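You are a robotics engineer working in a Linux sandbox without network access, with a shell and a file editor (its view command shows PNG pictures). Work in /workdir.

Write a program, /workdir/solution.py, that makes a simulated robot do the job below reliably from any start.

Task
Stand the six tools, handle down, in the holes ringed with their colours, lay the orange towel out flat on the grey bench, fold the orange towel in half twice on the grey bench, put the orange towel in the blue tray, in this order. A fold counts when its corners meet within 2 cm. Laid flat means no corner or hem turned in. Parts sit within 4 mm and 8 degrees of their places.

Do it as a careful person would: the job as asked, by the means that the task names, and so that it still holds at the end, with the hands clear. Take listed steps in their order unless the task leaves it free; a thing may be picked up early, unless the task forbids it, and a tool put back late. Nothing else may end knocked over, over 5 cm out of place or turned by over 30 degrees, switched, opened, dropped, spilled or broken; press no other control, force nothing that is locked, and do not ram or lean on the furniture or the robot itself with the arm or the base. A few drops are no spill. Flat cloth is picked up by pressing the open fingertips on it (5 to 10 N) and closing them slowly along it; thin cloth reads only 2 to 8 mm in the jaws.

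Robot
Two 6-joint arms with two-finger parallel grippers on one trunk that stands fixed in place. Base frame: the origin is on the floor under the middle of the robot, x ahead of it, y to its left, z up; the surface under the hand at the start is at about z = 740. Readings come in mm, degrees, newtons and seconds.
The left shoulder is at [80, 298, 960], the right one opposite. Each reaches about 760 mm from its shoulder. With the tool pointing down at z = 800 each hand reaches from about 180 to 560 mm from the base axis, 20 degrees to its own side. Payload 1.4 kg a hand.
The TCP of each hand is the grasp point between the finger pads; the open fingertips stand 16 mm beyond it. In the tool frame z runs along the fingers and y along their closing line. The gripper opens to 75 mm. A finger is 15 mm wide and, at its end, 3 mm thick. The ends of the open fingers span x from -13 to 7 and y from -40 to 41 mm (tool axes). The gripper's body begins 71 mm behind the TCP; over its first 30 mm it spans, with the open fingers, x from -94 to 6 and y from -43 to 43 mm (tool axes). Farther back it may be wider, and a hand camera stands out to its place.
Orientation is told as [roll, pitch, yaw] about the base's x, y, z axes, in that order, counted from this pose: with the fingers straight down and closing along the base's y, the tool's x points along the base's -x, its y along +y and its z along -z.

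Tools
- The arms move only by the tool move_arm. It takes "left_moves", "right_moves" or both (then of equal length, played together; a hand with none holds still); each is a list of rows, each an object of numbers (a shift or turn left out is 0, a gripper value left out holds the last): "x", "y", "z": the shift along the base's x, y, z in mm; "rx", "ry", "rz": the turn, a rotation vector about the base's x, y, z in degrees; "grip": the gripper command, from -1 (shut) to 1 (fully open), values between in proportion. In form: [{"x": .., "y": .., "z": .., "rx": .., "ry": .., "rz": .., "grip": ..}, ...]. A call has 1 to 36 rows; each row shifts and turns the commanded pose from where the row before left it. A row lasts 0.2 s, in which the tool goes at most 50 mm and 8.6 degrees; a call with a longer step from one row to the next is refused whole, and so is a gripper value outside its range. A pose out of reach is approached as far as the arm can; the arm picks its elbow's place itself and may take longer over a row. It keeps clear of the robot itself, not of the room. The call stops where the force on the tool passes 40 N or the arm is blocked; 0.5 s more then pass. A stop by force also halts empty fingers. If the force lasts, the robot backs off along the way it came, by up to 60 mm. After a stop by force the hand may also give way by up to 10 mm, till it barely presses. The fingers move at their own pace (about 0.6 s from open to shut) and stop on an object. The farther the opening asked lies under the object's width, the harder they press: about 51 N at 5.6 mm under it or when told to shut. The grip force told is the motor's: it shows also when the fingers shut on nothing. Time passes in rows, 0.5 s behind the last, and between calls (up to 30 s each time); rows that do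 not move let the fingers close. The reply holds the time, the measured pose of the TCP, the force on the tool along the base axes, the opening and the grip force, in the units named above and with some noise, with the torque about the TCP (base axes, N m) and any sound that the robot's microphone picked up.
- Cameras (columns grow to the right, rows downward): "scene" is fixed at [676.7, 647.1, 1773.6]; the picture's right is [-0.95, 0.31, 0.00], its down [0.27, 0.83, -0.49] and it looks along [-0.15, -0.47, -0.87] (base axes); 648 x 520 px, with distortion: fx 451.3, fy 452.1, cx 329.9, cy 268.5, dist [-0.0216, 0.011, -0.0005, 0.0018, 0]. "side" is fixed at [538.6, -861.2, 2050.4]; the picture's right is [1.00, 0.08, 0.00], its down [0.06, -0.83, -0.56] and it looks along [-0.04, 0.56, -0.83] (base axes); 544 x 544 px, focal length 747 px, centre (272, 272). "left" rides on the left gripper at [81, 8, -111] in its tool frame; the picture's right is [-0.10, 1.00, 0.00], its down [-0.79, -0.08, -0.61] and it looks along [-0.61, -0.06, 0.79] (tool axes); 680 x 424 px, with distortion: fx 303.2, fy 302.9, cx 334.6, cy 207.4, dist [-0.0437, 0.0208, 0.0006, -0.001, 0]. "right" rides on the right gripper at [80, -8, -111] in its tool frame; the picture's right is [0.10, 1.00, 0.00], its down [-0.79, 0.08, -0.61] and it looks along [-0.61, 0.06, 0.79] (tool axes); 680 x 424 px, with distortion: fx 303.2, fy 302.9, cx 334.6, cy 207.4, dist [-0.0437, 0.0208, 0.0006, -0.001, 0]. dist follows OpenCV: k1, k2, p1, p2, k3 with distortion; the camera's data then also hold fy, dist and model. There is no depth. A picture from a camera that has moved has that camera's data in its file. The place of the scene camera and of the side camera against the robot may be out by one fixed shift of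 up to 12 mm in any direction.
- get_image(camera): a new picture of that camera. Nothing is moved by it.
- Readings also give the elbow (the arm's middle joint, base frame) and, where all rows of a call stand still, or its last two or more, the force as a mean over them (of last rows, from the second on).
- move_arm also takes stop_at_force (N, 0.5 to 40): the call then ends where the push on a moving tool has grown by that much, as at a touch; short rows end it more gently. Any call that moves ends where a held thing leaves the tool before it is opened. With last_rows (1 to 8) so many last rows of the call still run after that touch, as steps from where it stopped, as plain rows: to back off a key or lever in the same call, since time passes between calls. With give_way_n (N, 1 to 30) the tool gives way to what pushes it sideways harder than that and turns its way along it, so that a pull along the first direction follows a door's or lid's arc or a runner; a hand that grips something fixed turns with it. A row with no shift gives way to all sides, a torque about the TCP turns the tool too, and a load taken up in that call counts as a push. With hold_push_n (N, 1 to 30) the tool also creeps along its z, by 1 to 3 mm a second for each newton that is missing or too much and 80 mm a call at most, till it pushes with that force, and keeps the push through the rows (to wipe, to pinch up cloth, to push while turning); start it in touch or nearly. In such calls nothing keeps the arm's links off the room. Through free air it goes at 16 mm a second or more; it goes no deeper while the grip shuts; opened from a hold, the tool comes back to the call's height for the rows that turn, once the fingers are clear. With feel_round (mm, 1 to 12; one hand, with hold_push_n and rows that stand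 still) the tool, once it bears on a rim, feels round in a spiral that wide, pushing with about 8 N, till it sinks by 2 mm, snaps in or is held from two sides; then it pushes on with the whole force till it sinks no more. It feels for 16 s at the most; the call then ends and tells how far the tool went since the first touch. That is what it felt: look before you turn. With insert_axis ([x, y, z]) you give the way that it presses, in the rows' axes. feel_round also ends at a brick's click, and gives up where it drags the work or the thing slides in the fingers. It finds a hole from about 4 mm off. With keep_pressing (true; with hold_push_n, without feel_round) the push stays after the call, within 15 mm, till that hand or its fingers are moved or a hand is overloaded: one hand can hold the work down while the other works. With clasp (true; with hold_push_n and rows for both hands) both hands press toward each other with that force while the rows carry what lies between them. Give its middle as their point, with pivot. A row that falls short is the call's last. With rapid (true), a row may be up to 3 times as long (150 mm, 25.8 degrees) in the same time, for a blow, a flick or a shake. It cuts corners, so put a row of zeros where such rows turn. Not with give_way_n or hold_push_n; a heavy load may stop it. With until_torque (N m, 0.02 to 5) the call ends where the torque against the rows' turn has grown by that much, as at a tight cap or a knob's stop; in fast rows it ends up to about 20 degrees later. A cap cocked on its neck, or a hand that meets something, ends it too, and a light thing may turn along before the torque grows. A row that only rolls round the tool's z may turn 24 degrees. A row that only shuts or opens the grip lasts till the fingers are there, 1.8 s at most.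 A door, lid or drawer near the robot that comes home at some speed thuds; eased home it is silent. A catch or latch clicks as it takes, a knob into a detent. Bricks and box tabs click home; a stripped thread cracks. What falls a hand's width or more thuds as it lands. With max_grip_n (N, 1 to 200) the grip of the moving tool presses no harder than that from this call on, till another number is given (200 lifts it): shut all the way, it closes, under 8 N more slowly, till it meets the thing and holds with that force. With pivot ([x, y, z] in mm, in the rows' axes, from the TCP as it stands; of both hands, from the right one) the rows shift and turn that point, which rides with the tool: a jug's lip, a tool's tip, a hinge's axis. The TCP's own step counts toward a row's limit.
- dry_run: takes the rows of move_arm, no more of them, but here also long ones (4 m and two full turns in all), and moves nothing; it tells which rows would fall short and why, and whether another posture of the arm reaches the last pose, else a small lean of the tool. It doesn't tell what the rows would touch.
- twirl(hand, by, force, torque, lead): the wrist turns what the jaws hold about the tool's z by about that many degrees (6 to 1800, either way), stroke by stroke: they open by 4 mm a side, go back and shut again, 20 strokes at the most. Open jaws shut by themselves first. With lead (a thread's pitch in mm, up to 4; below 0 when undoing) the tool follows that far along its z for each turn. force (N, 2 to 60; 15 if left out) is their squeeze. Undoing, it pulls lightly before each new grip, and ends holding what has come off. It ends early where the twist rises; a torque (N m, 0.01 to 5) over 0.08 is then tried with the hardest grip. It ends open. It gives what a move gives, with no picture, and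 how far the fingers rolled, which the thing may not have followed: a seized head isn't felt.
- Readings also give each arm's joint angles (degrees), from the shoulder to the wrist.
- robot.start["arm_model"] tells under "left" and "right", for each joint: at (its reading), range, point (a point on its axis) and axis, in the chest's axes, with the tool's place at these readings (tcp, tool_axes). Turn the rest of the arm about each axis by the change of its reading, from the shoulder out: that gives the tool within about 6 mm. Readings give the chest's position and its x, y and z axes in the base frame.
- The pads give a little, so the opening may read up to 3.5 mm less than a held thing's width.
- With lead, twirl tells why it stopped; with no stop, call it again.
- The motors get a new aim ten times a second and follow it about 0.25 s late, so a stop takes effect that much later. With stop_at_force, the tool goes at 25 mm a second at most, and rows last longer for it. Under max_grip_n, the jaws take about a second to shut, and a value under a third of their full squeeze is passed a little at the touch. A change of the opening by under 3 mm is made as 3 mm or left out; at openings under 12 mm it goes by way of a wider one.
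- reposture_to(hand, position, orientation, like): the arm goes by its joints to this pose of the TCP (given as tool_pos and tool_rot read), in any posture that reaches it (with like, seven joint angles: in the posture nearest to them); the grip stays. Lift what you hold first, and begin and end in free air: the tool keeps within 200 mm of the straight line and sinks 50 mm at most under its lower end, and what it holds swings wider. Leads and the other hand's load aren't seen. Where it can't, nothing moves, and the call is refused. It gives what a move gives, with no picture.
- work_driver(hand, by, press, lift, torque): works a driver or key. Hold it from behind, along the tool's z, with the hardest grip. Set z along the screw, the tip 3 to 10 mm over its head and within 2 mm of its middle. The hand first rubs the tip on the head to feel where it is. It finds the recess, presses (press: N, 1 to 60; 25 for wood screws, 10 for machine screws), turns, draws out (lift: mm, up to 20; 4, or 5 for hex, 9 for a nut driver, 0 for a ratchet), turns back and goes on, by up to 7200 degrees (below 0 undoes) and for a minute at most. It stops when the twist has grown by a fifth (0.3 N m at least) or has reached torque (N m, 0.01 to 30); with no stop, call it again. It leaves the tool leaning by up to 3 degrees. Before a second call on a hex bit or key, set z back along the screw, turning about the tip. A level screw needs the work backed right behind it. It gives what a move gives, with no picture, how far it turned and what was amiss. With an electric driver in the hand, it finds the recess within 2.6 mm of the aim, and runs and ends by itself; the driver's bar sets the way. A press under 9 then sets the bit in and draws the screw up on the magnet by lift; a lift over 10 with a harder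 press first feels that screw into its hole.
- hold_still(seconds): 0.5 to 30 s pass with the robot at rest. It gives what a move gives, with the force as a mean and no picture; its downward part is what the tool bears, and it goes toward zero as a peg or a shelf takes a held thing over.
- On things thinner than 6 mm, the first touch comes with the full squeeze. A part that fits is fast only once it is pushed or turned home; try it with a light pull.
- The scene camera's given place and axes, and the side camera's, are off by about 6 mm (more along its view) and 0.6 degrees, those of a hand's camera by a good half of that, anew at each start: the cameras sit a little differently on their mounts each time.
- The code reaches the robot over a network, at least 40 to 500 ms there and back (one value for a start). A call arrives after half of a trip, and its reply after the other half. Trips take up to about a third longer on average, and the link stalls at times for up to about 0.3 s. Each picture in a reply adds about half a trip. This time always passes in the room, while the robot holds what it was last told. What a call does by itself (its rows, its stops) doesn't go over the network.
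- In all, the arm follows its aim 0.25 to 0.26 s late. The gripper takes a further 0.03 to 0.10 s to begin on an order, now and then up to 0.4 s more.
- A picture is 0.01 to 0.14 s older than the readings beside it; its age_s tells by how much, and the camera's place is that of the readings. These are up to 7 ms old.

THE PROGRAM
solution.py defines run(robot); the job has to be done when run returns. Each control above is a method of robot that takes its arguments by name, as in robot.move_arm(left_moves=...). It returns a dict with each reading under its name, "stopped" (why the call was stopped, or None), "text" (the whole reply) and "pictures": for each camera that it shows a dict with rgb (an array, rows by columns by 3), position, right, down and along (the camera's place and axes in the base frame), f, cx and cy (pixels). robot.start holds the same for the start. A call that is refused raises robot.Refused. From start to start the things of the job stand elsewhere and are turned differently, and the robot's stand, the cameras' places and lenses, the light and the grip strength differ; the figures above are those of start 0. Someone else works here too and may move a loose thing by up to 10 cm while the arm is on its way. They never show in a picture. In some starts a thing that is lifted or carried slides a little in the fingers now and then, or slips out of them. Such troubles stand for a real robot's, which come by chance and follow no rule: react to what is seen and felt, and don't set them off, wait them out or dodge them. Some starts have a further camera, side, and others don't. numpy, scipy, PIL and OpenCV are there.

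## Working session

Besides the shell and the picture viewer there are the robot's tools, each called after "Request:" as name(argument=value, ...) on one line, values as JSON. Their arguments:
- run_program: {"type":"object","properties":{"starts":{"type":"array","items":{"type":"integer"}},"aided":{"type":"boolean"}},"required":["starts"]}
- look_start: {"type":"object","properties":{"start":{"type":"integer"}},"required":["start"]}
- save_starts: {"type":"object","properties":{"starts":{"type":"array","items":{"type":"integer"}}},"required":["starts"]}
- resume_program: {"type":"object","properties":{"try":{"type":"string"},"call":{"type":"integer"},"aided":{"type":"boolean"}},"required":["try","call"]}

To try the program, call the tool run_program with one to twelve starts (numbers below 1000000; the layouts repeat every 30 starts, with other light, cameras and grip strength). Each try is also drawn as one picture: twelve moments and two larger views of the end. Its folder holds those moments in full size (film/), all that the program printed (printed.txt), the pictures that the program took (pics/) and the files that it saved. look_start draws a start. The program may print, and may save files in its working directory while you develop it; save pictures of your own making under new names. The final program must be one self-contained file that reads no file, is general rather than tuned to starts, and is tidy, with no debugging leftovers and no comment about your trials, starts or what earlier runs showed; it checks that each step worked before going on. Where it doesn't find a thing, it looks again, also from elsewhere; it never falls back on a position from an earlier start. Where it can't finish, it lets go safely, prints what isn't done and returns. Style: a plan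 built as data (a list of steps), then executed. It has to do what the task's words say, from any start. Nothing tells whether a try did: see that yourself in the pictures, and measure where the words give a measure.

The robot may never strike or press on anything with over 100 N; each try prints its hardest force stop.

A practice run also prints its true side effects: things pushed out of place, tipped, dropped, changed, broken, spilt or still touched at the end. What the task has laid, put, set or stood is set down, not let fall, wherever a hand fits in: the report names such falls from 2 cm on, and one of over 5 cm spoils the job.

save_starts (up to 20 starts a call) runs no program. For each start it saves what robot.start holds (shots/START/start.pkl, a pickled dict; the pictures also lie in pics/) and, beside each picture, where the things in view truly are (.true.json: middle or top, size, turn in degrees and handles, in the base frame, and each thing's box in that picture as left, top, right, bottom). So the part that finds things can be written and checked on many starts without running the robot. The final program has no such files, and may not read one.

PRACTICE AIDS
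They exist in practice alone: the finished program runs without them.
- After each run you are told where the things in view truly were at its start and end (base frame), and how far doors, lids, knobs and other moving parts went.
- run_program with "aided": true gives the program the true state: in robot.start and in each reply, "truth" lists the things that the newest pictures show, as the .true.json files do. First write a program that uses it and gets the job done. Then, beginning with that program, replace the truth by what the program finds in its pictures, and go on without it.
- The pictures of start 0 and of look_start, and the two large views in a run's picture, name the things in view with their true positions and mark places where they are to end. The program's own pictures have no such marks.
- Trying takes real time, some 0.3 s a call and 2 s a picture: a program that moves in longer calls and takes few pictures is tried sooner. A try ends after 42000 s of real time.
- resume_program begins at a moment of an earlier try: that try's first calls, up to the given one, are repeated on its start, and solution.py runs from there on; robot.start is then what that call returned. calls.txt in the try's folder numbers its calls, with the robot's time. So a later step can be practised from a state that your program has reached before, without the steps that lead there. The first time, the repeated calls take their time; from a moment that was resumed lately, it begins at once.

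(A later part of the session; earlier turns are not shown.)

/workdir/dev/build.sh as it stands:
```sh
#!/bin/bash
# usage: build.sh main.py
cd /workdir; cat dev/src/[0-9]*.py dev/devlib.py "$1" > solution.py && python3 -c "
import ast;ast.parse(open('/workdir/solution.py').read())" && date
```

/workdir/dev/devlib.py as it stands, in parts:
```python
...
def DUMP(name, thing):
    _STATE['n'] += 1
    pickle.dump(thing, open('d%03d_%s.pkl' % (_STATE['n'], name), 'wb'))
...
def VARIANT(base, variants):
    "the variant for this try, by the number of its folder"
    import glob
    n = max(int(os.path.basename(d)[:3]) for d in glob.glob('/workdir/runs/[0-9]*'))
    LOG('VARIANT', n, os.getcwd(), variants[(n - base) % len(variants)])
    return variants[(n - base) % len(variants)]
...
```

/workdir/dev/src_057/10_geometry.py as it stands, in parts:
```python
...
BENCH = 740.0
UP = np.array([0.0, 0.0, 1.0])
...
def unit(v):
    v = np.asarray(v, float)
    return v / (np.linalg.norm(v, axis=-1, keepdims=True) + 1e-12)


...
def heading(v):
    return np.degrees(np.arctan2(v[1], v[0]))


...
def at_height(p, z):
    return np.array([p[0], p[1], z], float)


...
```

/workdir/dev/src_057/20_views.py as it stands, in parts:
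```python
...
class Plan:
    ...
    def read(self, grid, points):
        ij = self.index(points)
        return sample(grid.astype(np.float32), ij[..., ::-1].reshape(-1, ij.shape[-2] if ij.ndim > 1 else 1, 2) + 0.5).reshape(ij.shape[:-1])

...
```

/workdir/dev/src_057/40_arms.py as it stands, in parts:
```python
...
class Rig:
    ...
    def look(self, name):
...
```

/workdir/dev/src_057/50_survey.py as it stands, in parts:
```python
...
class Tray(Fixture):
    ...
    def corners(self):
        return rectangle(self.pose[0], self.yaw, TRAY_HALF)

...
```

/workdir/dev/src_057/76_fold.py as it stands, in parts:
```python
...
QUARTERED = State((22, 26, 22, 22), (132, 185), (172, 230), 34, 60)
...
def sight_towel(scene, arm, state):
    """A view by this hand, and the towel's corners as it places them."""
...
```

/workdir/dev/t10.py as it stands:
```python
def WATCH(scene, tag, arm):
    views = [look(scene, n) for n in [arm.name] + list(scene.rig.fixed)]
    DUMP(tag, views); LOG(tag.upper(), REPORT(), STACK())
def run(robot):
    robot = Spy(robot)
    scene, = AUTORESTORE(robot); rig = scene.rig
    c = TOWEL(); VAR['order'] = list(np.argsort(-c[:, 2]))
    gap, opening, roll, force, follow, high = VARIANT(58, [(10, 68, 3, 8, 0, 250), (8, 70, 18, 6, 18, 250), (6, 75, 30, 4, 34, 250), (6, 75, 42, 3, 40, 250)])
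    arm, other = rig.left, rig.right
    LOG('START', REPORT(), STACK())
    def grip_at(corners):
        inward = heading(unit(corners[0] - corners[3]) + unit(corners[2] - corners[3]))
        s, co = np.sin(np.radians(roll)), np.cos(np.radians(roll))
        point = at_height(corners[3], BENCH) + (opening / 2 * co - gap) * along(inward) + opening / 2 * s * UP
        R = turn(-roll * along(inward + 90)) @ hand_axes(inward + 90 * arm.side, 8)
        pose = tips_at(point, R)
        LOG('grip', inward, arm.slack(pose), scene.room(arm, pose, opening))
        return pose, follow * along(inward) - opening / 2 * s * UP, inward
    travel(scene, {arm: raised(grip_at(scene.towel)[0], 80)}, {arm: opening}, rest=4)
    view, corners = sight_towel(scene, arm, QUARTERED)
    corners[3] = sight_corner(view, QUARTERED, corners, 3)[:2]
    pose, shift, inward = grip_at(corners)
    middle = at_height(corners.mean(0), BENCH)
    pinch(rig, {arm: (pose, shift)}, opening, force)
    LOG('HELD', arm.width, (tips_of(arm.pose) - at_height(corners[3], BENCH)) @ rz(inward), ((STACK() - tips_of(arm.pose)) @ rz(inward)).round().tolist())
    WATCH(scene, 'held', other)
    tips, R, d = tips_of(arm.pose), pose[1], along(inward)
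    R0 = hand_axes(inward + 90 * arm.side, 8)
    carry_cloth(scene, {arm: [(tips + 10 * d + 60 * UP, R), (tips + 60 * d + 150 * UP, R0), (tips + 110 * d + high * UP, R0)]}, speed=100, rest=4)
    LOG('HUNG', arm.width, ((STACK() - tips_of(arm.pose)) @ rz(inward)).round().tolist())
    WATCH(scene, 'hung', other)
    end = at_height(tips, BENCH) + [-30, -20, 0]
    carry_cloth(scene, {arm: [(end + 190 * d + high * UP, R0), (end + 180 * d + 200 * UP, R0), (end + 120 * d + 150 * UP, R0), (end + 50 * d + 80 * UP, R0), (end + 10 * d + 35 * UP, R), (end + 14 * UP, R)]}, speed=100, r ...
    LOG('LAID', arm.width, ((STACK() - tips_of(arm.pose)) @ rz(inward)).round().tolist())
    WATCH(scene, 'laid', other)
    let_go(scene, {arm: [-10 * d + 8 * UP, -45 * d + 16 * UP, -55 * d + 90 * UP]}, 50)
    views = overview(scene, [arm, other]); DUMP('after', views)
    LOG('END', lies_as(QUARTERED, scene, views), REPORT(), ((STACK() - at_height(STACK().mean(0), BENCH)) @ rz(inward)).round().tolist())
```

```bash
cd /workdir; for r in 058 059 060 061; do grep -v "carry\|travel" runs/${r}_start73/log.txt | cut -c1-260; echo; done
```

```text
 386.8 #211 restored (np.float64(2.9097773121930235), '/workdir/runs/057_start73/cp_211.pkl')
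 386.8 #211 VARIANT 58 /workdir/runs/058_start73 (10, 68, 3, 8, 0, 250)
 386.8 #211 START open 0.27 top 780.0 pairs [11.  7. 14. 18. 19. 15.] by height [[0, 0, 743], [-16, 8, 743], [-10, 5, 755], [-18, -7, 769]] tray ([456.0, -345.0, 755.0], -90.0) | [[458.0,74.0,769.0],[466.0,86.0,755.0],[476.0,81.0,743.0],[460.0,89.0,743.0]]
 386.8 #211 grip -122.15 46.67 35.91
 390.7 #213   sight left [[-1.0, -0.0], [5.0, 8.0], [-4.0, 12.0], [-1.0, -3.0]] [184. 104. 144.  96.] 0.97
 390.7 #213   corner left 3 [464.6  90. ] [ 0.2 -0.2] [ 0.  0. 80. 80.] 0.92
 390.7 #213 grip -122.74 46.5 35.91
 397.6 #218   low [ 5.1 -3.7 10.4] [-1.3  2.8  4.6]
 401.1 #219   shut [ -0.7 -10.1   7.6] [-3.6 -0.3 14. ] 8.8 | [[449,67,779],[460,56,746],[468,88,747],[449,61,783]] 0.25
 401.1 #219 HELD 8.8 [32.9  4.9  7.6] [[-0.0, -2.0, 35.0], [-5.0, -6.0, 31.0], [-2.0, 10.0, -2.0], [-33.0, -1.0, -1.0]]
 401.1 #222 HELD open 0.25 top 783.0 pairs [16. 28.  6. 33. 12. 33.] by height [[0, 0, 746], [8, 32, 747], [-11, 11, 779], [-11, 5, 783]] tray ([456.0, -345.0, 755.0], -90.0) | [[449.0,61.0,783.0],[449.0,67.0,779.0],[460.0,56.0,746.0],[468.0,88.0,747.0]]
 406.5 #223 HUNG 8.4 [[-1.0, -14.0, 27.0], [-5.0, -17.0, 23.0], [-3.0, 10.0, -3.0], [-8.0, -113.0, -244.0]]
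 406.5 #226 HUNG open 0.13 top 1021.0 pairs [ 27.  96.   5. 123.  25.  99.] by height [[0, 0, 749], [101, -70, 991], [79, -54, 1017], [79, -59, 1021]] tray ([456.0, -345.0, 755.0], -90.0) | [[377.0,-21.0,1021.0],[377.0,-16.0,1017.0],[399.0,-32.0,991.0],[298.0,
 415.9 #228 LAID 8.2 [[-4.0, -3.0, 34.0], [-9.0, -7.0, 31.0], [-6.0, 9.0, -5.0], [134.0, -107.0, -12.0]]
 415.9 #231 LAID open 0.29 top 790.0 pairs [ 16. 174.   6. 182.  12. 173.] by height [[0, 0, 745], [173, 55, 752], [161, 66, 787], [162, 60, 790]] tray ([456.0, -345.0, 755.0], -90.0) | [[417.0,37.0,790.0],[416.0,43.0,787.0],[428.0,32.0,752.0],[255.0,-23.0,745
 424.2 #238   slab [[415, 89], [231, -70], [392, -189], [487, -36]] [201. 244. 145. 179.] 0.65 lack [17.8  0.8 30.3  3.3] creased 20.0 | [[428,77,748],[446,64,743],[255,-23,745],[422,60,759]] 0.31
 424.2 #238 END False open 0.31 top 780.0 pairs [ 22. 200.  18. 210.  24. 186.] by height [[0, 0, 743], [-191, -87, 745], [-18, 13, 748], [-24, -4, 759]] tray ([456.0, -345.0, 755.0], -90.0) [[-32.0, 20.0, 19.0], [-49.0, 16.0, 8.0], [-48.0, 38.0, 3.0], [129.0,

 386.8 #211 restored (np.float64(2.9097773121930235), '/workdir/runs/057_start73/cp_211.pkl')
 386.8 #211 VARIANT 59 /workdir/runs/059_start73 (8, 70, 18, 6, 18, 250)
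 386.8 #211 START open 0.27 top 780.0 pairs [11.  7. 14. 18. 19. 15.] by height [[0, 0, 743], [-16, 8, 743], [-10, 5, 755], [-18, -7, 769]] tray ([456.0, -345.0, 755.0], -90.0) | [[458.0,74.0,769.0],[466.0,86.0,755.0],[476.0,81.0,743.0],[460.0,89.0,743.0]]
 386.8 #211 grip -122.15 42.52 31.14
 390.7 #213   sight left [[0.0, 1.0], [6.0, 10.0], [-2.0, 13.0], [0.0, -3.0]] [168.  96. 200.  88.] 0.97
 390.7 #213   corner left 3 [465.8  90.4] [0.1 0.1] [ 0.  0. 80. 80.] 0.91
 390.7 #213 grip -122.74 41.97 31.14
 395.2 #216   low [-2.   0.1  2.2] [ 0.  -0.2  1.8]
 398.5 #217   shut [-0.5  3.3  6.8] [ 3.8  1.9 15. ] 9.0 | [[453,67,776],[460,53,749],[444,62,749],[450,65,781]] 0.25
 398.5 #217 HELD 9.0 [40.8 -2.2  6.8] [[-11.0, 3.0, 34.0], [-14.0, 4.0, 29.0], [-6.0, 17.0, 2.0], [-5.0, -1.0, 2.0]]
 398.5 #220 HELD open 0.25 top 781.0 pairs [16. 10.  4. 18. 16.  7.] by height [[0, 0, 749], [-16, 9, 749], [-7, 14, 776], [-10, 12, 781]] tray ([456.0, -345.0, 755.0], -90.0) | [[450.0,65.0,781.0],[453.0,67.0,776.0],[460.0,53.0,749.0],[444.0,62.0,749.0]]
 403.9 #221 HUNG 8.6 [[-1.0, -10.0, 30.0], [-5.0, -7.0, 27.0], [-3.0, 16.0, 6.0], [-2.0, 0.0, -2.0]]
 403.9 #224 HUNG open 0.12 top 1021.0 pairs [24.  8.  4. 16. 26. 10.] by height [[0, 0, 989], [14, -8, 997], [-5, 6, 1018], [-9, 4, 1021]] tray ([456.0, -345.0, 755.0], -90.0) | [[372.0,-28.0,1021.0],[376.0,-26.0,1018.0],[395.0,-40.0,997.0],[381.0,-32.0,989.0]
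 412.1 #225 LAID 8.6 [[-12.0, 3.0, 33.0], [-16.0, 4.0, 28.0], [-7.0, 18.0, 1.0], [-6.0, -1.0, -1.0]]
 412.1 #228 LAID open 0.24 top 791.0 pairs [17. 11.  4. 18. 16.  7.] by height [[0, 0, 757], [16, -9, 759], [9, 6, 786], [6, 4, 791]] tray ([456.0, -345.0, 755.0], -90.0) | [[416.0,42.0,791.0],[419.0,44.0,786.0],[426.0,29.0,759.0],[410.0,38.0,757.0]]
 420.5 #235   slab [[284, 44], [313, -159], [458, -119], [437, 59]] [151. 206. 153. 180.] 0.88 lack [ 4.4 17.5  5.6  3.2] creased 124.0 | [[435,63,757],[443,51,743],[424,59,746],[427,58,768]] 0.26
 420.5 #235 END False open 0.26 top 788.0 pairs [14. 12.  9. 21. 17.  3.] by height [[0, 0, 743], [-19, 8, 746], [-8, 12, 757], [-16, 7, 768]] tray ([456.0, -345.0, 755.0], -90.0) [[3.0, -5.0, 28.0], [-6.0, -1.0, 17.0], [-0.0, 13.0, 3.0], [3.0, -8.0, 6.0]]

 386.8 #211 restored (np.float64(2.9097773121930235), '/workdir/runs/057_start73/cp_211.pkl')
 386.8 #211 VARIANT 60 /workdir/runs/060_start73 (6, 75, 30, 4, 34, 250)
 386.8 #211 START open 0.27 top 780.0 pairs [11.  7. 14. 18. 19. 15.] by height [[0, 0, 743], [-16, 8, 743], [-10, 5, 755], [-18, -7, 769]] tray ([456.0, -345.0, 755.0], -90.0) | [[458.0,74.0,769.0],[466.0,86.0,755.0],[476.0,81.0,743.0],[460.0,89.0,743.0]]
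 386.8 #211 grip -122.15 37.13 6.22
 390.7 #213   sight left [[1.0, 2.0], [5.0, 14.0], [-1.0, 2.0], [2.0, -3.0]] [160.  96. 240.  80.] 0.94
 390.7 #213   corner left 3 [467.   90.6] [-0.4  0.2] [ 0.  0. 72. 80.] 0.91
 390.7 #213 grip -123.23 35.58 8.68
 395.2 #216   low [ 3.6 -1.8  5.5] [-2.7  0.5  1.4]
 398.6 #217   shut [6.2 6.  9.8] [5.5 1.5 7.3] 7.8 | [[447,57,766],[452,44,747],[438,55,749],[448,54,767]] 0.26
 398.6 #217 HELD 7.8 [52.1  1.9  9.8] [[-11.0, 2.0, 17.0], [-13.0, -0.0, 16.0], [-5.0, 11.0, -3.0], [-6.0, -7.0, -1.0]]
 398.6 #220 HELD open 0.26 top 780.0 pairs [14.  9.  3. 18. 11. 10.] by height [[0, 0, 747], [-14, 11, 749], [-5, 13, 766], [-4, 10, 767]] tray ([456.0, -345.0, 755.0], -90.0) | [[448.0,54.0,767.0],[447.0,57.0,766.0],[452.0,44.0,747.0],[438.0,55.0,749.0]]
 404.3 #221 HUNG 6.8 [[0.0, -5.0, 14.0], [-3.0, -8.0, 16.0], [-2.0, 13.0, 2.0], [11.0, -118.0, -247.0]]
 404.3 #224 HUNG open 0.14 top 1013.0 pairs [ 21. 110.   4. 131.  18. 113.] by height [[0, 0, 749], [116, -61, 998], [100, -53, 1010], [99, -49, 1012]] tray ([456.0, -345.0, 755.0], -90.0) | [[373.0,-41.0,1010.0],[372.0,-37.0,1012.0],[389.0,-49.0,998.0],[273.0
 412.5 #225 LAID 6.8 [[-11.0, 3.0, 15.0], [-14.0, 1.0, 17.0], [-5.0, 12.0, -4.0], [119.0, -121.0, -11.0]]
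 412.5 #228 LAID open 0.26 top 796.0 pairs [ 15. 180.   4. 181.  11. 180.] by height [[0, 0, 745], [179, 30, 752], [175, 40, 771], [175, 44, 773]] tray ([456.0, -345.0, 755.0], -90.0) | [[416.0,30.0,771.0],[416.0,34.0,773.0],[420.0,20.0,752.0],[241.0,-10.0,745
 420.7 #235   slab [[221, -39], [298, -217], [456, -113], [427, 52]] [190. 194. 226. 168.] 0.53 lack [ 9.4 76.9 24.5 12.2] creased 212.0 | [[421,50,756],[429,31,743],[241,-10,745],[413,42,762]] 0.27
 420.7 #235 END False open 0.27 top 795.0 pairs [ 21. 190.  11. 192.  19. 180.] by height [[0, 0, 743], [-188, -41, 745], [-8, 19, 756], [-16, 11, 762]] tray ([456.0, -345.0, 755.0], -90.0) [[-32.0, 23.0, 22.0], [-43.0, 26.0, 16.0], [-31.0, 43.0, 3.0], [106.0,

 386.8 #211 restored (np.float64(2.9097773121930235), '/workdir/runs/057_start73/cp_211.pkl')
 386.8 #211 VARIANT 61 /workdir/runs/061_start73 (6, 75, 42, 3, 40, 250)
 386.8 #211 START open 0.27 top 780.0 pairs [11.  7. 14. 18. 19. 15.] by height [[0, 0, 743], [-16, 8, 743], [-10, 5, 755], [-18, -7, 769]] tray ([456.0, -345.0, 755.0], -90.0) | [[458.0,74.0,769.0],[466.0,86.0,755.0],[476.0,81.0,743.0],[460.0,89.0,743.0]]
 386.8 #211 grip -122.15 28.21 -28.14
 391.1 #213   sight left [[3.0, 3.0], [6.0, 17.0], [-1.0, 4.0], [4.0, -2.0]] [152. 144. 256.  80.] 0.93
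 391.1 #213   corner left 3 [468.3  91.3] [-0.6  0.3] [ 0.  0. 80. 80.] 0.91
 391.1 #213 grip -123.47 25.1 -24.43
 394.4 #215   low [ 4.2 -2.4  5.6] [-3.1  0.6  1. ]
 397.8 #216   shut [ 3.7  2.7 10.4] [6.4 1.2 5.7] 6.8 | [[443,52,758],[451,39,747],[437,51,745],[444,50,760]] 0.25
 397.8 #216 HELD 6.8 [57.5  1.6 10.4] [[-10.0, 1.0, 10.0], [-11.0, -1.0, 8.0], [-4.0, 13.0, -3.0], [-7.0, -5.0, -5.0]]
 397.8 #219 HELD open 0.25 top 779.0 pairs [15.  6.  2. 18. 13.  7.] by height [[0, 0, 745], [14, -12, 747], [6, 1, 758], [7, -1, 760]] tray ([456.0, -345.0, 755.0], -90.0) | [[444.0,50.0,760.0],[443.0,52.0,758.0],[451.0,39.0,747.0],[437.0,51.0,745.0]]
 404.0 #220 HUNG 6.2 [[1.0, -3.0, 10.0], [-2.0, -4.0, 9.0], [-2.0, 14.0, 2.0], [-38.0, -112.0, -249.0]]
 404.0 #223 HUNG open 0.15 top 1013.0 pairs [ 20. 113.   3. 132.  17. 116.] by height [[0, 0, 747], [86, -100, 998], [69, -90, 1005], [70, -93, 1006]] tray ([456.0, -345.0, 755.0], -90.0) | [[373.0,-45.0,1006.0],[372.0,-42.0,1005.0],[389.0,-52.0,998.0],[303.0,
 413.2 #225 LAID 6.0 [[-11.0, 2.0, 9.0], [-12.0, -0.0, 8.0], [-3.0, 14.0, -5.0], [120.0, -124.0, -11.0]]
 413.2 #228 LAID open 0.25 top 799.0 pairs [ 17. 181.   2. 185.  14. 181.] by height [[0, 0, 745], [183, 27, 751], [176, 42, 764], [177, 40, 765]] tray ([456.0, -345.0, 755.0], -90.0) | [[412.0,26.0,765.0],[411.0,28.0,764.0],[418.0,13.0,751.0],[235.0,-14.0,745
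 421.8 #235   slab [[261, 71], [217, -76], [396, -198], [450, -3]] [217. 154. 203. 202.] 0.61 lack [91.   0.5 12.9 17.7] creased 572.0 | [[413,36,749],[421,16,743],[235,-14,745],[410,25,757]] 0.26
 421.8 #235 END False open 0.26 top 798.0 pairs [ 22. 185.  11. 188.  14. 179.] by height [[0, 0, 743], [-186, -30, 745], [-8, 20, 749], [-11, 9, 757]] tray ([456.0, -345.0, 755.0], -90.0) [[-30.0, 28.0, 17.0], [-41.0, 25.0, 9.0], [-28.0, 43.0, 3.0], [99.0, -9
```

```bash
cd /workdir; python3 - <<'EOF'
s=open('dev/t10.py').read()
s=s.replace("gap, opening, roll, force, follow, high = VARIANT(58, [(10, 68, 3, 8, 0, 250), (8, 70, 18, 6, 18, 250), (6, 75, 30, 4, 34, 250), (6, 75, 42, 3, 40, 250)])",
"gap, opening, roll, force, follow, high, offset, skew = VARIANT(62, [(10, 70, 14, 9, 18, 250, 42, 10), (10, 70, 3, 10, 18, 250, 42, 10), (10, 70, 14, 9, 18, 235, 75, 0)])")
s=s.replace("inward = heading(unit(corners[0] - corners[3]) + unit(corners[2] - corners[3]))","inward = heading(corners[0] - corners[3]) + 90 - skew")
s=s.replace("point = at_height(corners[3], BENCH) + (opening","point = at_height(corners[3] + offset * unit(corners[0] - corners[3]), BENCH) + (opening")
s=s.replace("    WATCH(scene, 'held', other)\n","").replace("    WATCH(scene, 'laid', other)\n","")
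s=s.replace("views = [look(scene, n) for n in [arm.name] + list(scene.rig.fixed)]","views = [look(scene, n) for n in [arm.name, 'scene']]")
s=s.replace("[-10 * d + 8 * UP, -45 * d + 16 * UP, -55 * d + 90 * UP]","[-10 * d + 8 * UP, -45 * d + 16 * UP, -55 * d + 90 * UP]")
open('dev/t10.py','w').write(s)
EOF
dev/build.sh dev/t10.py; python3 dev/pick.py 059 hung any 3 0.7 >/dev/null; cp dev/m.png dev/m1.png; python3 dev/pick.py 059 after left,right 2 0.8; cp dev/m.png dev/m2.png
```

```text
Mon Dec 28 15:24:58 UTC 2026
```

View /workdir/runs/059_start73/film.png

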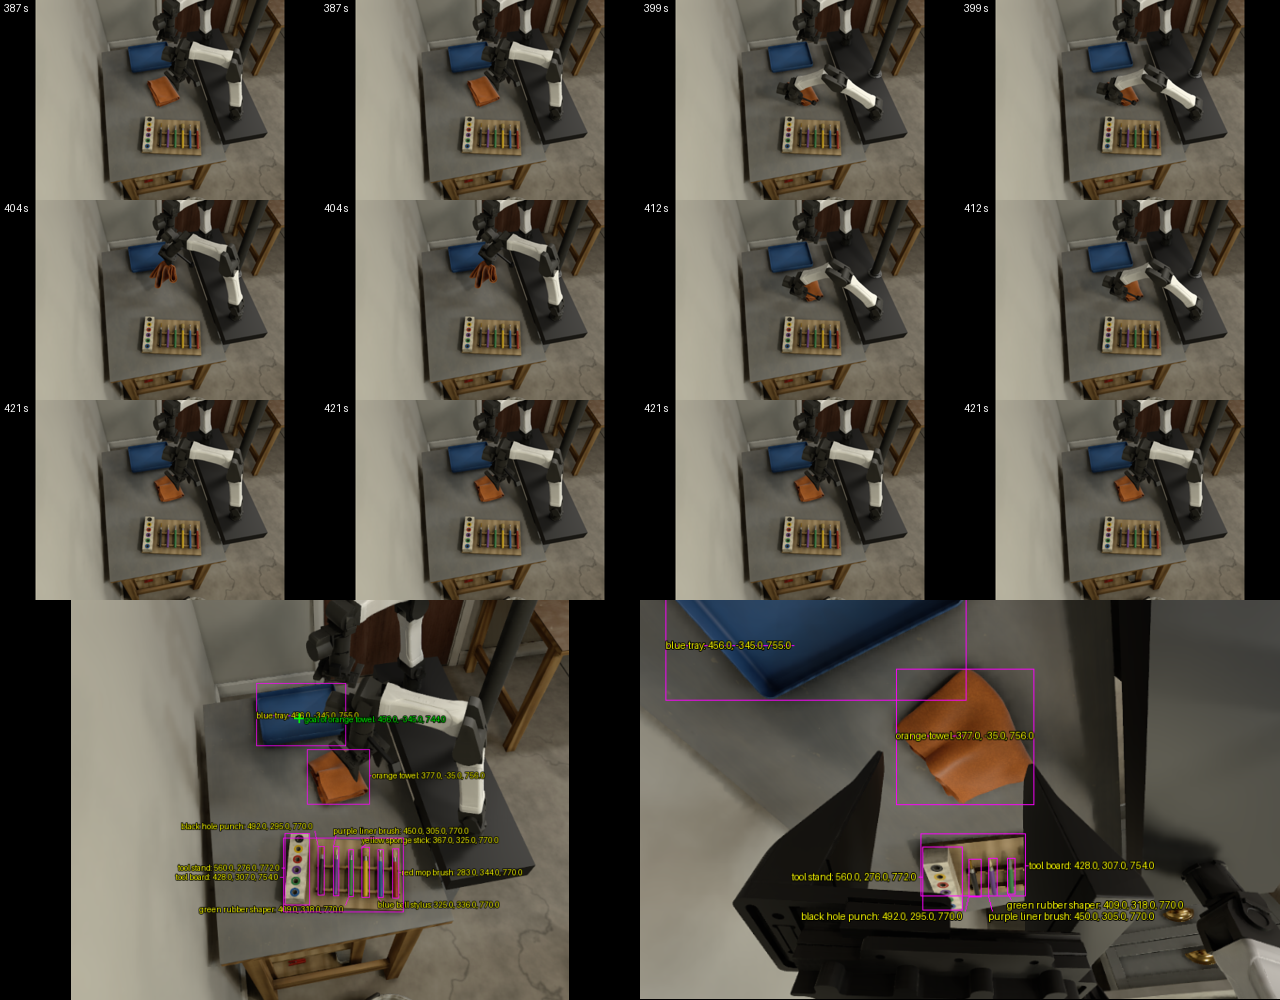

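Request:
resume_program(try="057_start73", call=211, aided=true)

```text
start 73: the program crashed; ended at 392 s after 2 calls; force stops 0; side effects: towel tray was pushed out of place; picture: runs/062_start73/film.png
truly, at the start (base frame, mm): tool stand middle [560.0, 276.0, 772.0], turned -103.0 degrees; red mop brush middle [283.0, 344.0, 770.0], turned -13.0 degrees; blue ball stylus middle [325.0, 336.0, 770.0], turned -13.0 degrees; yellow sponge stick middle [367.0, 325.0, 770.0], turned -13.0 degrees; green rubber shaper middle [409.0, 318.0, 770.0], turned -13.0 degrees; purple liner brush middle [450.0, 305.0, 770.0], turned -13.0 degrees; black hole punch middle [492.0, 295.0, 770.0], turned -13.0 degrees; orange towel middle [459.0, 23.0, 762.0], its own corners [[385.0, 69.0, 743.0], [453.0, -39.0, 745.0], [578.0, -75.0, 747.0], [444.0, 84.0, 764.0]], 30% lying open; grey bench top [480.0, 15.0, 740.0], turned -90.0 degrees; blue tray top [449.0, -284.0, 744.0], turned -95.0 degrees; tool board middle [428.0, 307.0, 754.0], turned -103.0 degrees; blue tray middle [449.0, -284.0, 755.0], turned -95.0 degrees
truly, at the end (base frame, mm): tool stand middle [560.0, 276.0, 772.0], turned -103.0 degrees; red mop brush middle [283.0, 344.0, 770.0], turned -13.0 degrees; blue ball stylus middle [325.0, 336.0, 770.0], turned -13.0 degrees; yellow sponge stick middle [367.0, 325.0, 770.0], turned -13.0 degrees; green rubber shaper middle [409.0, 318.0, 770.0], turned -13.0 degrees; purple liner brush middle [450.0, 305.0, 770.0], turned -13.0 degrees; black hole punch middle [492.0, 295.0, 770.0], turned -13.0 degrees; orange towel middle [421.0, -26.0, 752.0], its own corners [[466.0, 86.0, 755.0], [476.0, 81.0, 743.0], [460.0, 89.0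, 743.0], [458.0, 74.0, 769.0]], 27% lying open; grey bench top [480.0, 15.0, 740.0], turned -90.0 degrees; blue tray top [456.0, -345.0, 744.0], turned -90.0 degrees; tool board middle [428.0, 307.0, 754.0], turned -103.0 degrees; blue tray middle [456.0, -345.0, 755.0], turned -90.0 degrees
Traceback (most recent call last):
  File "solution.py", line 2622, in run
    view, corners = sight_towel(scene, arm, QUARTERED)
                    ~~~~~~~~~~~^^^^^^^^^^^^^^^^^^^^^^^
  File "solution.py", line 2253, in sight_towel
    raise Failure('the towel has moved')
<run_path>.Failure: the towel has moved
```

Request:
resume_program(try="057_start73", call=211, aided=true)

```text
start 73: the program crashed; ended at 391 s after 2 calls; force stops 0; side effects: towel tray was pushed out of place; picture: runs/063_start73/film.png
truly, at the start (base frame, mm): tool stand middle [560.0, 276.0, 772.0], turned -103.0 degrees; red mop brush middle [283.0, 344.0, 770.0], turned -13.0 degrees; blue ball stylus middle [325.0, 336.0, 770.0], turned -13.0 degrees; yellow sponge stick middle [367.0, 325.0, 770.0], turned -13.0 degrees; green rubber shaper middle [409.0, 318.0, 770.0], turned -13.0 degrees; purple liner brush middle [450.0, 305.0, 770.0], turned -13.0 degrees; black hole punch middle [492.0, 295.0, 770.0], turned -13.0 degrees; orange towel middle [459.0, 23.0, 762.0], its own corners [[385.0, 69.0, 743.0], [453.0, -39.0, 745.0], [578.0, -75.0, 747.0], [444.0, 84.0, 764.0]], 30% lying open; grey bench top [480.0, 15.0, 740.0], turned -90.0 degrees; blue tray top [449.0, -284.0, 744.0], turned -95.0 degrees; tool board middle [428.0, 307.0, 754.0], turned -103.0 degrees; blue tray middle [449.0, -284.0, 755.0], turned -95.0 degrees
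truly, at the end (base frame, mm): tool stand middle [560.0, 276.0, 772.0], turned -103.0 degrees; red mop brush middle [283.0, 344.0, 770.0], turned -13.0 degrees; blue ball stylus middle [325.0, 336.0, 770.0], turned -13.0 degrees; yellow sponge stick middle [367.0, 325.0, 770.0], turned -13.0 degrees; green rubber shaper middle [409.0, 318.0, 770.0], turned -13.0 degrees; purple liner brush middle [450.0, 305.0, 770.0], turned -13.0 degrees; black hole punch middle [492.0, 295.0, 770.0], turned -13.0 degrees; orange towel middle [421.0, -26.0, 752.0], its own corners [[466.0, 86.0, 755.0], [476.0, 81.0, 743.0], [460.0, 89.0, 743.0], [458.0, 74.0, 769.0]], 27% lying open; grey bench top [480.0, 15.0, 740.0], turned -90.0 degrees; blue tray top [456.0, -345.0, 744.0], turned -90.0 degrees; tool board middle [428.0, 307.0, 754.0], turned -103.0 degrees; blue tray middle [456.0, -345.0, 755.0], turned -90.0 degrees
Traceback (most recent call last):
  File "solution.py", line 2622, in run
    view, corners = sight_towel(scene, arm, QUARTERED)
                    ~~~~~~~~~~~^^^^^^^^^^^^^^^^^^^^^^^
  File "solution.py", line 2253, in sight_towel
    raise Failure('the towel has moved')
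<run_path>.Failure: the towel has moved
```

Request:
resume_program(try="057_start73", call=211, aided=true)

```text
start 73: the program crashed; ended at 392 s after 2 calls; force stops 0; side effects: towel tray was pushed out of place; picture: runs/064_start73/film.png
truly, at the start (base frame, mm): tool stand middle [560.0, 276.0, 772.0], turned -103.0 degrees; red mop brush middle [283.0, 344.0, 770.0], turned -13.0 degrees; blue ball stylus middle [325.0, 336.0, 770.0], turned -13.0 degrees; yellow sponge stick middle [367.0, 325.0, 770.0], turned -13.0 degrees; green rubber shaper middle [409.0, 318.0, 770.0], turned -13.0 degrees; purple liner brush middle [450.0, 305.0, 770.0], turned -13.0 degrees; black hole punch middle [492.0, 295.0, 770.0], turned -13.0 degrees; orange towel middle [459.0, 23.0, 762.0], its own corners [[385.0, 69.0, 743.0], [453.0, -39.0, 745.0], [578.0, -75.0, 747.0], [444.0, 84.0, 764.0]], 30% lying open; grey bench top [480.0, 15.0, 740.0], turned -90.0 degrees; blue tray top [449.0, -284.0, 744.0], turned -95.0 degrees; tool board middle [428.0, 307.0, 754.0], turned -103.0 degrees; blue tray middle [449.0, -284.0, 755.0], turned -95.0 degrees
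truly, at the end (base frame, mm): tool stand middle [560.0, 276.0, 772.0], turned -103.0 degrees; red mop brush middle [283.0, 344.0, 770.0], turned -13.0 degrees; blue ball stylus middle [325.0, 336.0, 770.0], turned -13.0 degrees; yellow sponge stick middle [367.0, 325.0, 770.0], turned -13.0 degrees; green rubber shaper middle [409.0, 318.0, 770.0], turned -13.0 degrees; purple liner brush middle [450.0, 305.0, 770.0], turned -13.0 degrees; black hole punch middle [492.0, 295.0, 770.0], turned -13.0 degrees; orange towel middle [421.0, -26.0, 752.0], its own corners [[466.0, 86.0, 755.0], [476.0, 81.0, 743.0], [460.0, 89.0, 743.0], [458.0, 74.0, 769.0]], 27% lying open; grey bench top [480.0, 15.0, 740.0], turned -90.0 degrees; blue tray top [456.0, -345.0, 744.0], turned -90.0 degrees; tool board middle [428.0, 307.0, 754.0], turned -103.0 degrees; blue tray middle [456.0, -345.0, 755.0], turned -90.0 degrees
Traceback (most recent call last):
  File "solution.py", line 2622, in run
    view, corners = sight_towel(scene, arm, QUARTERED)
                    ~~~~~~~~~~~^^^^^^^^^^^^^^^^^^^^^^^
  File "solution.py", line 2253, in sight_towel
    raise Failure('the towel has moved')
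<run_path>.Failure: the towel has moved
```

```bash
cd /workdir; for r in 062 063 064; do grep -v "carry\|travel\|restored\|START\|sight\|HUNG open" runs/${r}_start73/log.txt | cut -c1-260; echo; done
```

```text
 386.8 #211 VARIANT 62 /workdir/runs/062_start73 (10, 70, 14, 9, 18, 250, 42, 10)
 386.8 #211 grip -85.84 62.71 32.65

 386.8 #211 VARIANT 63 /workdir/runs/063_start73 (10, 70, 3, 10, 18, 250, 42, 10)
 386.8 #211 grip -85.84 51.95 35.96

 386.8 #211 VARIANT 64 /workdir/runs/064_start73 (10, 70, 14, 9, 18, 235, 75, 0)
 386.8 #211 grip -75.84 65.39 32.65
```

```bash
cd /workdir; grep sight runs/06[234]_start73/log.txt | cut -c1-200; python3 - <<'EOF'
s=open('dev/t10.py').read()
s=s.replace("VARIANT(62,","VARIANT(65,")
s=s.replace("view, corners = sight_towel(scene, arm, QUARTERED)","view, corners = look(scene, arm.name), scene.towel.copy(); DUMP('hover', [view])")
open('dev/t10.py','w').write(s)
EOF
dev/build.sh dev/t10.py
```

```text
runs/062_start73/log.txt: 391.5 #213   sight left [[-7.0, -1.0], [2.0, 10.0], [0.0, 7.0], [-7.0, -3.0]] [ 24. 152. 208. 104.] 0.97
runs/063_start73/log.txt: 391.3 #213   sight left [[-2.0, 1.0], [-2.0, 12.0], [3.0, 5.0], [-6.0, -2.0]] [  0. 136. 216. 112.] 0.97
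runs/064_start73/log.txt: 391.5 #213   sight left [[-6.0, -0.0], [-2.0, 10.0], [2.0, 7.0], [-10.0, -2.0]] [  0. 160. 208. 144.] 0.96
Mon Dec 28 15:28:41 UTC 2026
```

Request:
resume_program(try="057_start73", call=211, aided=true)

```text
start 73: the program ran to its end; ended at 425 s after 19 calls; force stops 0; side effects: towel tray was pushed out of place; picture: runs/065_start73/film.png
truly, at the start (base frame, mm): tool stand middle [560.0, 276.0, 772.0], turned -103.0 degrees; red mop brush middle [283.0, 344.0, 770.0], turned -13.0 degrees; blue ball stylus middle [325.0, 336.0, 770.0], turned -13.0 degrees; yellow sponge stick middle [367.0, 325.0, 770.0], turned -13.0 degrees; green rubber shaper middle [409.0, 318.0, 770.0], turned -13.0 degrees; purple liner brush middle [450.0, 305.0, 770.0], turned -13.0 degrees; black hole punch middle [492.0, 295.0, 770.0], turned -13.0 degrees; orange towel middle [459.0, 23.0, 762.0], its own corners [[385.0, 69.0, 743.0], [453.0, -39.0, 745.0], [578.0, -75.0, 747.0], [444.0, 84.0, 764.0]], 30% lying open; grey bench top [480.0, 15.0, 740.0], turned -90.0 degrees; blue tray top [449.0, -284.0, 744.0], turned -95.0 degrees; tool board middle [428.0, 307.0, 754.0], turned -103.0 degrees; blue tray middle [449.0, -284.0, 755.0], turned -95.0 degrees
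truly, at the end (base frame, mm): tool stand middle [560.0, 276.0, 772.0], turned -103.0 degrees; red mop brush middle [283.0, 344.0, 770.0], turned -13.0 degrees; blue ball stylus middle [325.0, 336.0, 770.0], turned -13.0 degrees; yellow sponge stick middle [367.0, 325.0, 770.0], turned -13.0 degrees; green rubber shaper middle [409.0, 318.0, 770.0], turned -13.0 degrees; purple liner brush middle [450.0, 305.0, 770.0], turned -13.0 degrees; black hole punch middle [492.0, 295.0, 770.0], turned -13.0 degrees; orange towel middle [391.0, -46.0, 754.0], its own corners [[425.0, 65.0, 766.0], [435.0, 62.0, 743.0], [420.0, 50.0, 743.0], [410.0, 63.0, 778.0]], 27% lying open; grey bench top [480.0, 15.0, 740.0], turned -90.0 degrees; blue tray top [456.0, -345.0, 744.0], turned -90.0 degrees; tool board middle [428.0, 307.0, 754.0], turned -103.0 degrees; blue tray middle [456.0, -345.0, 755.0], turned -90.0 degrees
```

Request:
resume_program(try="057_start73", call=211, aided=true)

```text
start 73: the program ran to its end; ended at 425 s after 20 calls; force stops 0; side effects: towel tray was pushed out of place; picture: runs/066_start73/film.png
truly, at the start (base frame, mm): tool stand middle [560.0, 276.0, 772.0], turned -103.0 degrees; red mop brush middle [283.0, 344.0, 770.0], turned -13.0 degrees; blue ball stylus middle [325.0, 336.0, 770.0], turned -13.0 degrees; yellow sponge stick middle [367.0, 325.0, 770.0], turned -13.0 degrees; green rubber shaper middle [409.0, 318.0, 770.0], turned -13.0 degrees; purple liner brush middle [450.0, 305.0, 770.0], turned -13.0 degrees; black hole punch middle [492.0, 295.0, 770.0], turned -13.0 degrees; orange towel middle [459.0, 23.0, 762.0], its own corners [[385.0, 69.0, 743.0], [453.0, -39.0, 745.0],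 [578.0, -75.0, 747.0], [444.0, 84.0, 764.0]], 30% lying open; grey bench top [480.0, 15.0, 740.0], turned -90.0 degrees; blue tray top [449.0, -284.0, 744.0], turned -95.0 degrees; tool board middle [428.0, 307.0, 754.0], turned -103.0 degrees; blue tray middle [449.0, -284.0, 755.0], turned -95.0 degrees
truly, at the end (base frame, mm): tool stand middle [560.0, 276.0, 772.0], turned -103.0 degrees; red mop brush middle [283.0, 344.0, 770.0], turned -13.0 degrees; blue ball stylus middle [325.0, 336.0, 770.0], turned -13.0 degrees; yellow sponge stick middle [367.0, 325.0, 770.0], turned -13.0 degrees; green rubber shaper middle [409.0, 318.0, 770.0], turned -13.0 degrees; purple liner brush middle [450.0, 305.0, 770.0], turned -13.0 degrees; black hole punch middle [492.0, 295.0, 770.0], turned -13.0 degrees; orange towel middle [390.0, -65.0, 753.0], its own corners [[410.0, 62.0, 748.0], [424.0, 62.0, 743.0], [291.0, -132.0, 743.0], [396.0, 57.0, 760.0]], 31% lying open; grey bench top [480.0, 15.0, 740.0], turned -90.0 degrees; blue tray top [456.0, -345.0, 744.0], turned -90.0 degrees; tool board middle [428.0, 307.0, 754.0], turned -103.0 degrees; blue tray middle [456.0, -345.0, 755.0], turned -90.0 degrees
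```

Request:
resume_program(try="057_start73", call=211, aided=true)

```text
start 73: the program ran to its end; ended at 422 s after 17 calls; force stops 0; side effects: towel tray was pushed out of place; picture: runs/067_start73/film.png
truly, at the start (base frame, mm): tool stand middle [560.0, 276.0, 772.0], turned -103.0 degrees; red mop brush middle [283.0, 344.0, 770.0], turned -13.0 degrees; blue ball stylus middle [325.0, 336.0, 770.0], turned -13.0 degrees; yellow sponge stick middle [367.0, 325.0, 770.0], turned -13.0 degrees; green rubber shaper middle [409.0, 318.0, 770.0], turned -13.0 degrees; purple liner brush middle [450.0, 305.0, 770.0], turned -13.0 degrees; black hole punch middle [492.0, 295.0, 770.0], turned -13.0 degrees; orange towel middle [459.0, 23.0, 762.0], its own corners [[385.0, 69.0, 743.0], [453.0, -39.0, 745.0], [578.0, -75.0, 747.0], [444.0, 84.0, 764.0]], 30% lying open; grey bench top [480.0, 15.0, 740.0], turned -90.0 degrees; blue tray top [449.0, -284.0, 744.0], turned -95.0 degrees; tool board middle [428.0, 307.0, 754.0], turned -103.0 degrees; blue tray middle [449.0, -284.0, 755.0], turned -95.0 degrees
truly, at the end (base frame, mm): tool stand middle [560.0, 276.0, 772.0], turned -103.0 degrees; red mop brush middle [283.0, 344.0, 770.0], turned -13.0 degrees; blue ball stylus middle [325.0, 336.0, 770.0], turned -13.0 degrees; yellow sponge stick middle [367.0, 325.0, 770.0], turned -13.0 degrees; green rubber shaper middle [409.0, 318.0, 770.0], turned -13.0 degrees; purple liner brush middle [450.0, 305.0, 770.0], turned -13.0 degrees; black hole punch middle [492.0, 295.0, 770.0], turned -13.0 degrees; orange towel middle [390.0, -47.0, 753.0], its own corners [[420.0, 70.0, 757.0], [438.0, 56.0, 747.0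], [417.0, 61.0, 743.0], [407.0, 63.0, 770.0]], 27% lying open; grey bench top [480.0, 15.0, 740.0], turned -90.0 degrees; blue tray top [456.0, -345.0, 744.0], turned -90.0 degrees; tool board middle [428.0, 307.0, 754.0], turned -103.0 degrees; blue tray middle [456.0, -345.0, 755.0], turned -90.0 degrees
```

```bash
cd /workdir; for r in 065 066 067; do grep -v "carry\|travel\|restored\|START\|sight\|HUNG open" runs/${r}_start73/log.txt | cut -c1-260; echo; done
```

```text
 386.8 #211 VARIANT 65 /workdir/runs/065_start73 (10, 70, 14, 9, 18, 250, 42, 10)
 386.8 #211 grip -85.84 62.71 32.65
 391.5 #213   corner left 3 [460.8  90.7] [-4.5 -2.3] [ 0.  0. 80. 88.] 1.0
 391.5 #213 grip -86.29 63.19 32.65
 397.1 #217   low [ 0.4 -2.6  4.5] [-2.6  1.1  1.9]
 400.5 #218   shut [0.5 1.9 8.1] [-4.6  4.7 15.4] 11.6 | [[462,59,802],[471,62,751],[457,55,747],[455,49,801]] 0.23
 400.5 #218 HELD 11.6 [ 47.4 -40.7   8.1] [[-6.0, 32.0, 53.0], [-16.0, 40.0, 54.0], [-18.0, 49.0, 3.0], [-12.0, 35.0, -1.0]]
 405.8 #219 HUNG 11.0 [[-18.0, 6.0, 54.0], [-28.0, 16.0, 56.0], [-18.0, 46.0, 15.0], [-16.0, 29.0, -3.0]]
 415.4 #223 LAID 10.4 [[-8.0, 32.0, 51.0], [-14.0, 43.0, 49.0], [-14.0, 52.0, -2.0], [-10.0, 35.0, -0.0]]
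 424.1 #230   slab [[279, 19], [350, -173], [485, -113], [427, 63]] [148. 205. 154. 186.] 0.92 lack [3.7 9.6 0.8 0.5] creased 0.0 | [[425,65,766],[435,62,743],[420,50,743],[410,63,778]] 0.27
 424.1 #230 END True open 0.27 top 778.0 pairs [10. 16. 15. 19. 25. 16.] by height [[0, 0, 743], [-15, -12, 743], [-10, 3, 766], [-25, 1, 778]] tray ([456.0, -345.0, 755.0], -90.0) [[-4.0, -12.0, 38.0], [-5.0, 3.0, 26.0], [-1.0, 13.0, 3.0], [10.0, -3.0, 3.0]]

 386.8 #211 VARIANT 66 /workdir/runs/066_start73 (10, 70, 3, 10, 18, 250, 42, 10)
 386.8 #211 grip -85.84 51.95 35.96
 391.3 #213   corner left 3 [462.1  91.9] [-3.2 -1.2] [ 0.  0. 80. 88.] 1.0
 391.3 #213 grip -85.99 52.34 35.96
 398.1 #218   low [ 2.  -2.8  9.2] [0.7 1.4 5.2]
 401.5 #219   shut [-0.2  0.2  8.5] [-3.6  3.  14.5] 10.0 | [[464,47,761],[477,48,754],[463,90,744],[453,38,805]] 0.26
 401.5 #219 HELD 10.0 [ 50.  -41.6   8.5] [[3.0, 29.0, 56.0], [-5.0, 40.0, 12.0], [-5.0, 53.0, 5.0], [-48.0, 42.0, -5.0]]
 406.8 #220 HUNG 9.0 [[-22.0, 1.0, 52.0], [-11.0, 32.0, 18.0], [-9.0, 47.0, 17.0], [-11.0, -106.0, -213.0]]
 416.1 #224 LAID 8.2 [[-1.0, 25.0, 54.0], [-5.0, 41.0, 8.0], [-8.0, 52.0, -4.0], [131.0, -113.0, -12.0]]
 424.6 #231   slab [[242, -70], [342, -229], [512, -95], [405, 65]] [216. 188. 212. 194.] 0.58 lack [ 6.  73.7  6.4 10.3] creased 780.0 | [[410,62,748],[424,62,743],[291,-132,743],[396,57,760]] 0.31
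 424.6 #231 END False open 0.31 top 780.0 pairs [ 14. 228.  15. 235.  28. 216.] by height [[0, 0, 743], [-133, -194, 743], [-14, 0, 748], [-28, -5, 760]] tray ([456.0, -345.0, 755.0], -90.0) [[-44.0, 19.0, 20.0], [-48.0, 33.0, 8.0], [-47.0, 47.0, 3.0], [138.0,

 386.8 #211 VARIANT 67 /workdir/runs/067_start73 (10, 70, 14, 9, 18, 235, 75, 0)
 386.8 #211 grip -75.84 65.39 32.65
 391.5 #213   corner left 3 [458.8  91.5] [-6.5 -1.6] [ 0.  0. 80. 96.] 1.0
 391.5 #213 grip -75.83 63.9 32.65
 395.9 #216   low [-2.4  1.7  1.8] [-0.5  0.1  2.3]
 399.3 #217   shut [-2.2  0.9 10.4] [-4.1  4.1 16.7] 13.8 | [[453,80,777],[460,84,760],[444,73,748],[455,50,803]] 0.23
 399.3 #217 HELD 13.8 [ 40.5 -76.9  10.4] [[-1.0, 63.0, 53.0], [-31.0, 68.0, 27.0], [-33.0, 76.0, 10.0], [-26.0, 58.0, -2.0]]
 405.2 #218 HUNG 12.4 [[-22.0, 43.0, 60.0], [-41.0, 57.0, 25.0], [-41.0, 64.0, 12.0], [-25.0, 57.0, -1.0]]
 412.4 #221 LAID 9.6 [[-3.0, 65.0, 48.0], [-30.0, 70.0, 12.0], [-32.0, 74.0, -6.0], [-30.0, 54.0, -15.0]]
 421.1 #228   slab [[275, 16], [350, -174], [485, -114], [423, 64]] [148. 206. 156. 189.] 0.98 lack [1.2 4.7 1.4 5.7] creased 208.0 | [[420,70,757],[438,56,747],[417,61,743],[407,63,770]] 0.27
 421.1 #228 END True open 0.27 top 779.0 pairs [23.  9. 15. 22. 32. 10.] by height [[0, 0, 743], [21, -5, 747], [3, 9, 757], [-10, 2, 770]] tray ([456.0, -345.0, 755.0], -90.0) [[-4.0, -13.0, 30.0], [-7.0, 1.0, 17.0], [11.0, 15.0, 7.0], [1.0, -4.0, 3.0]]
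```

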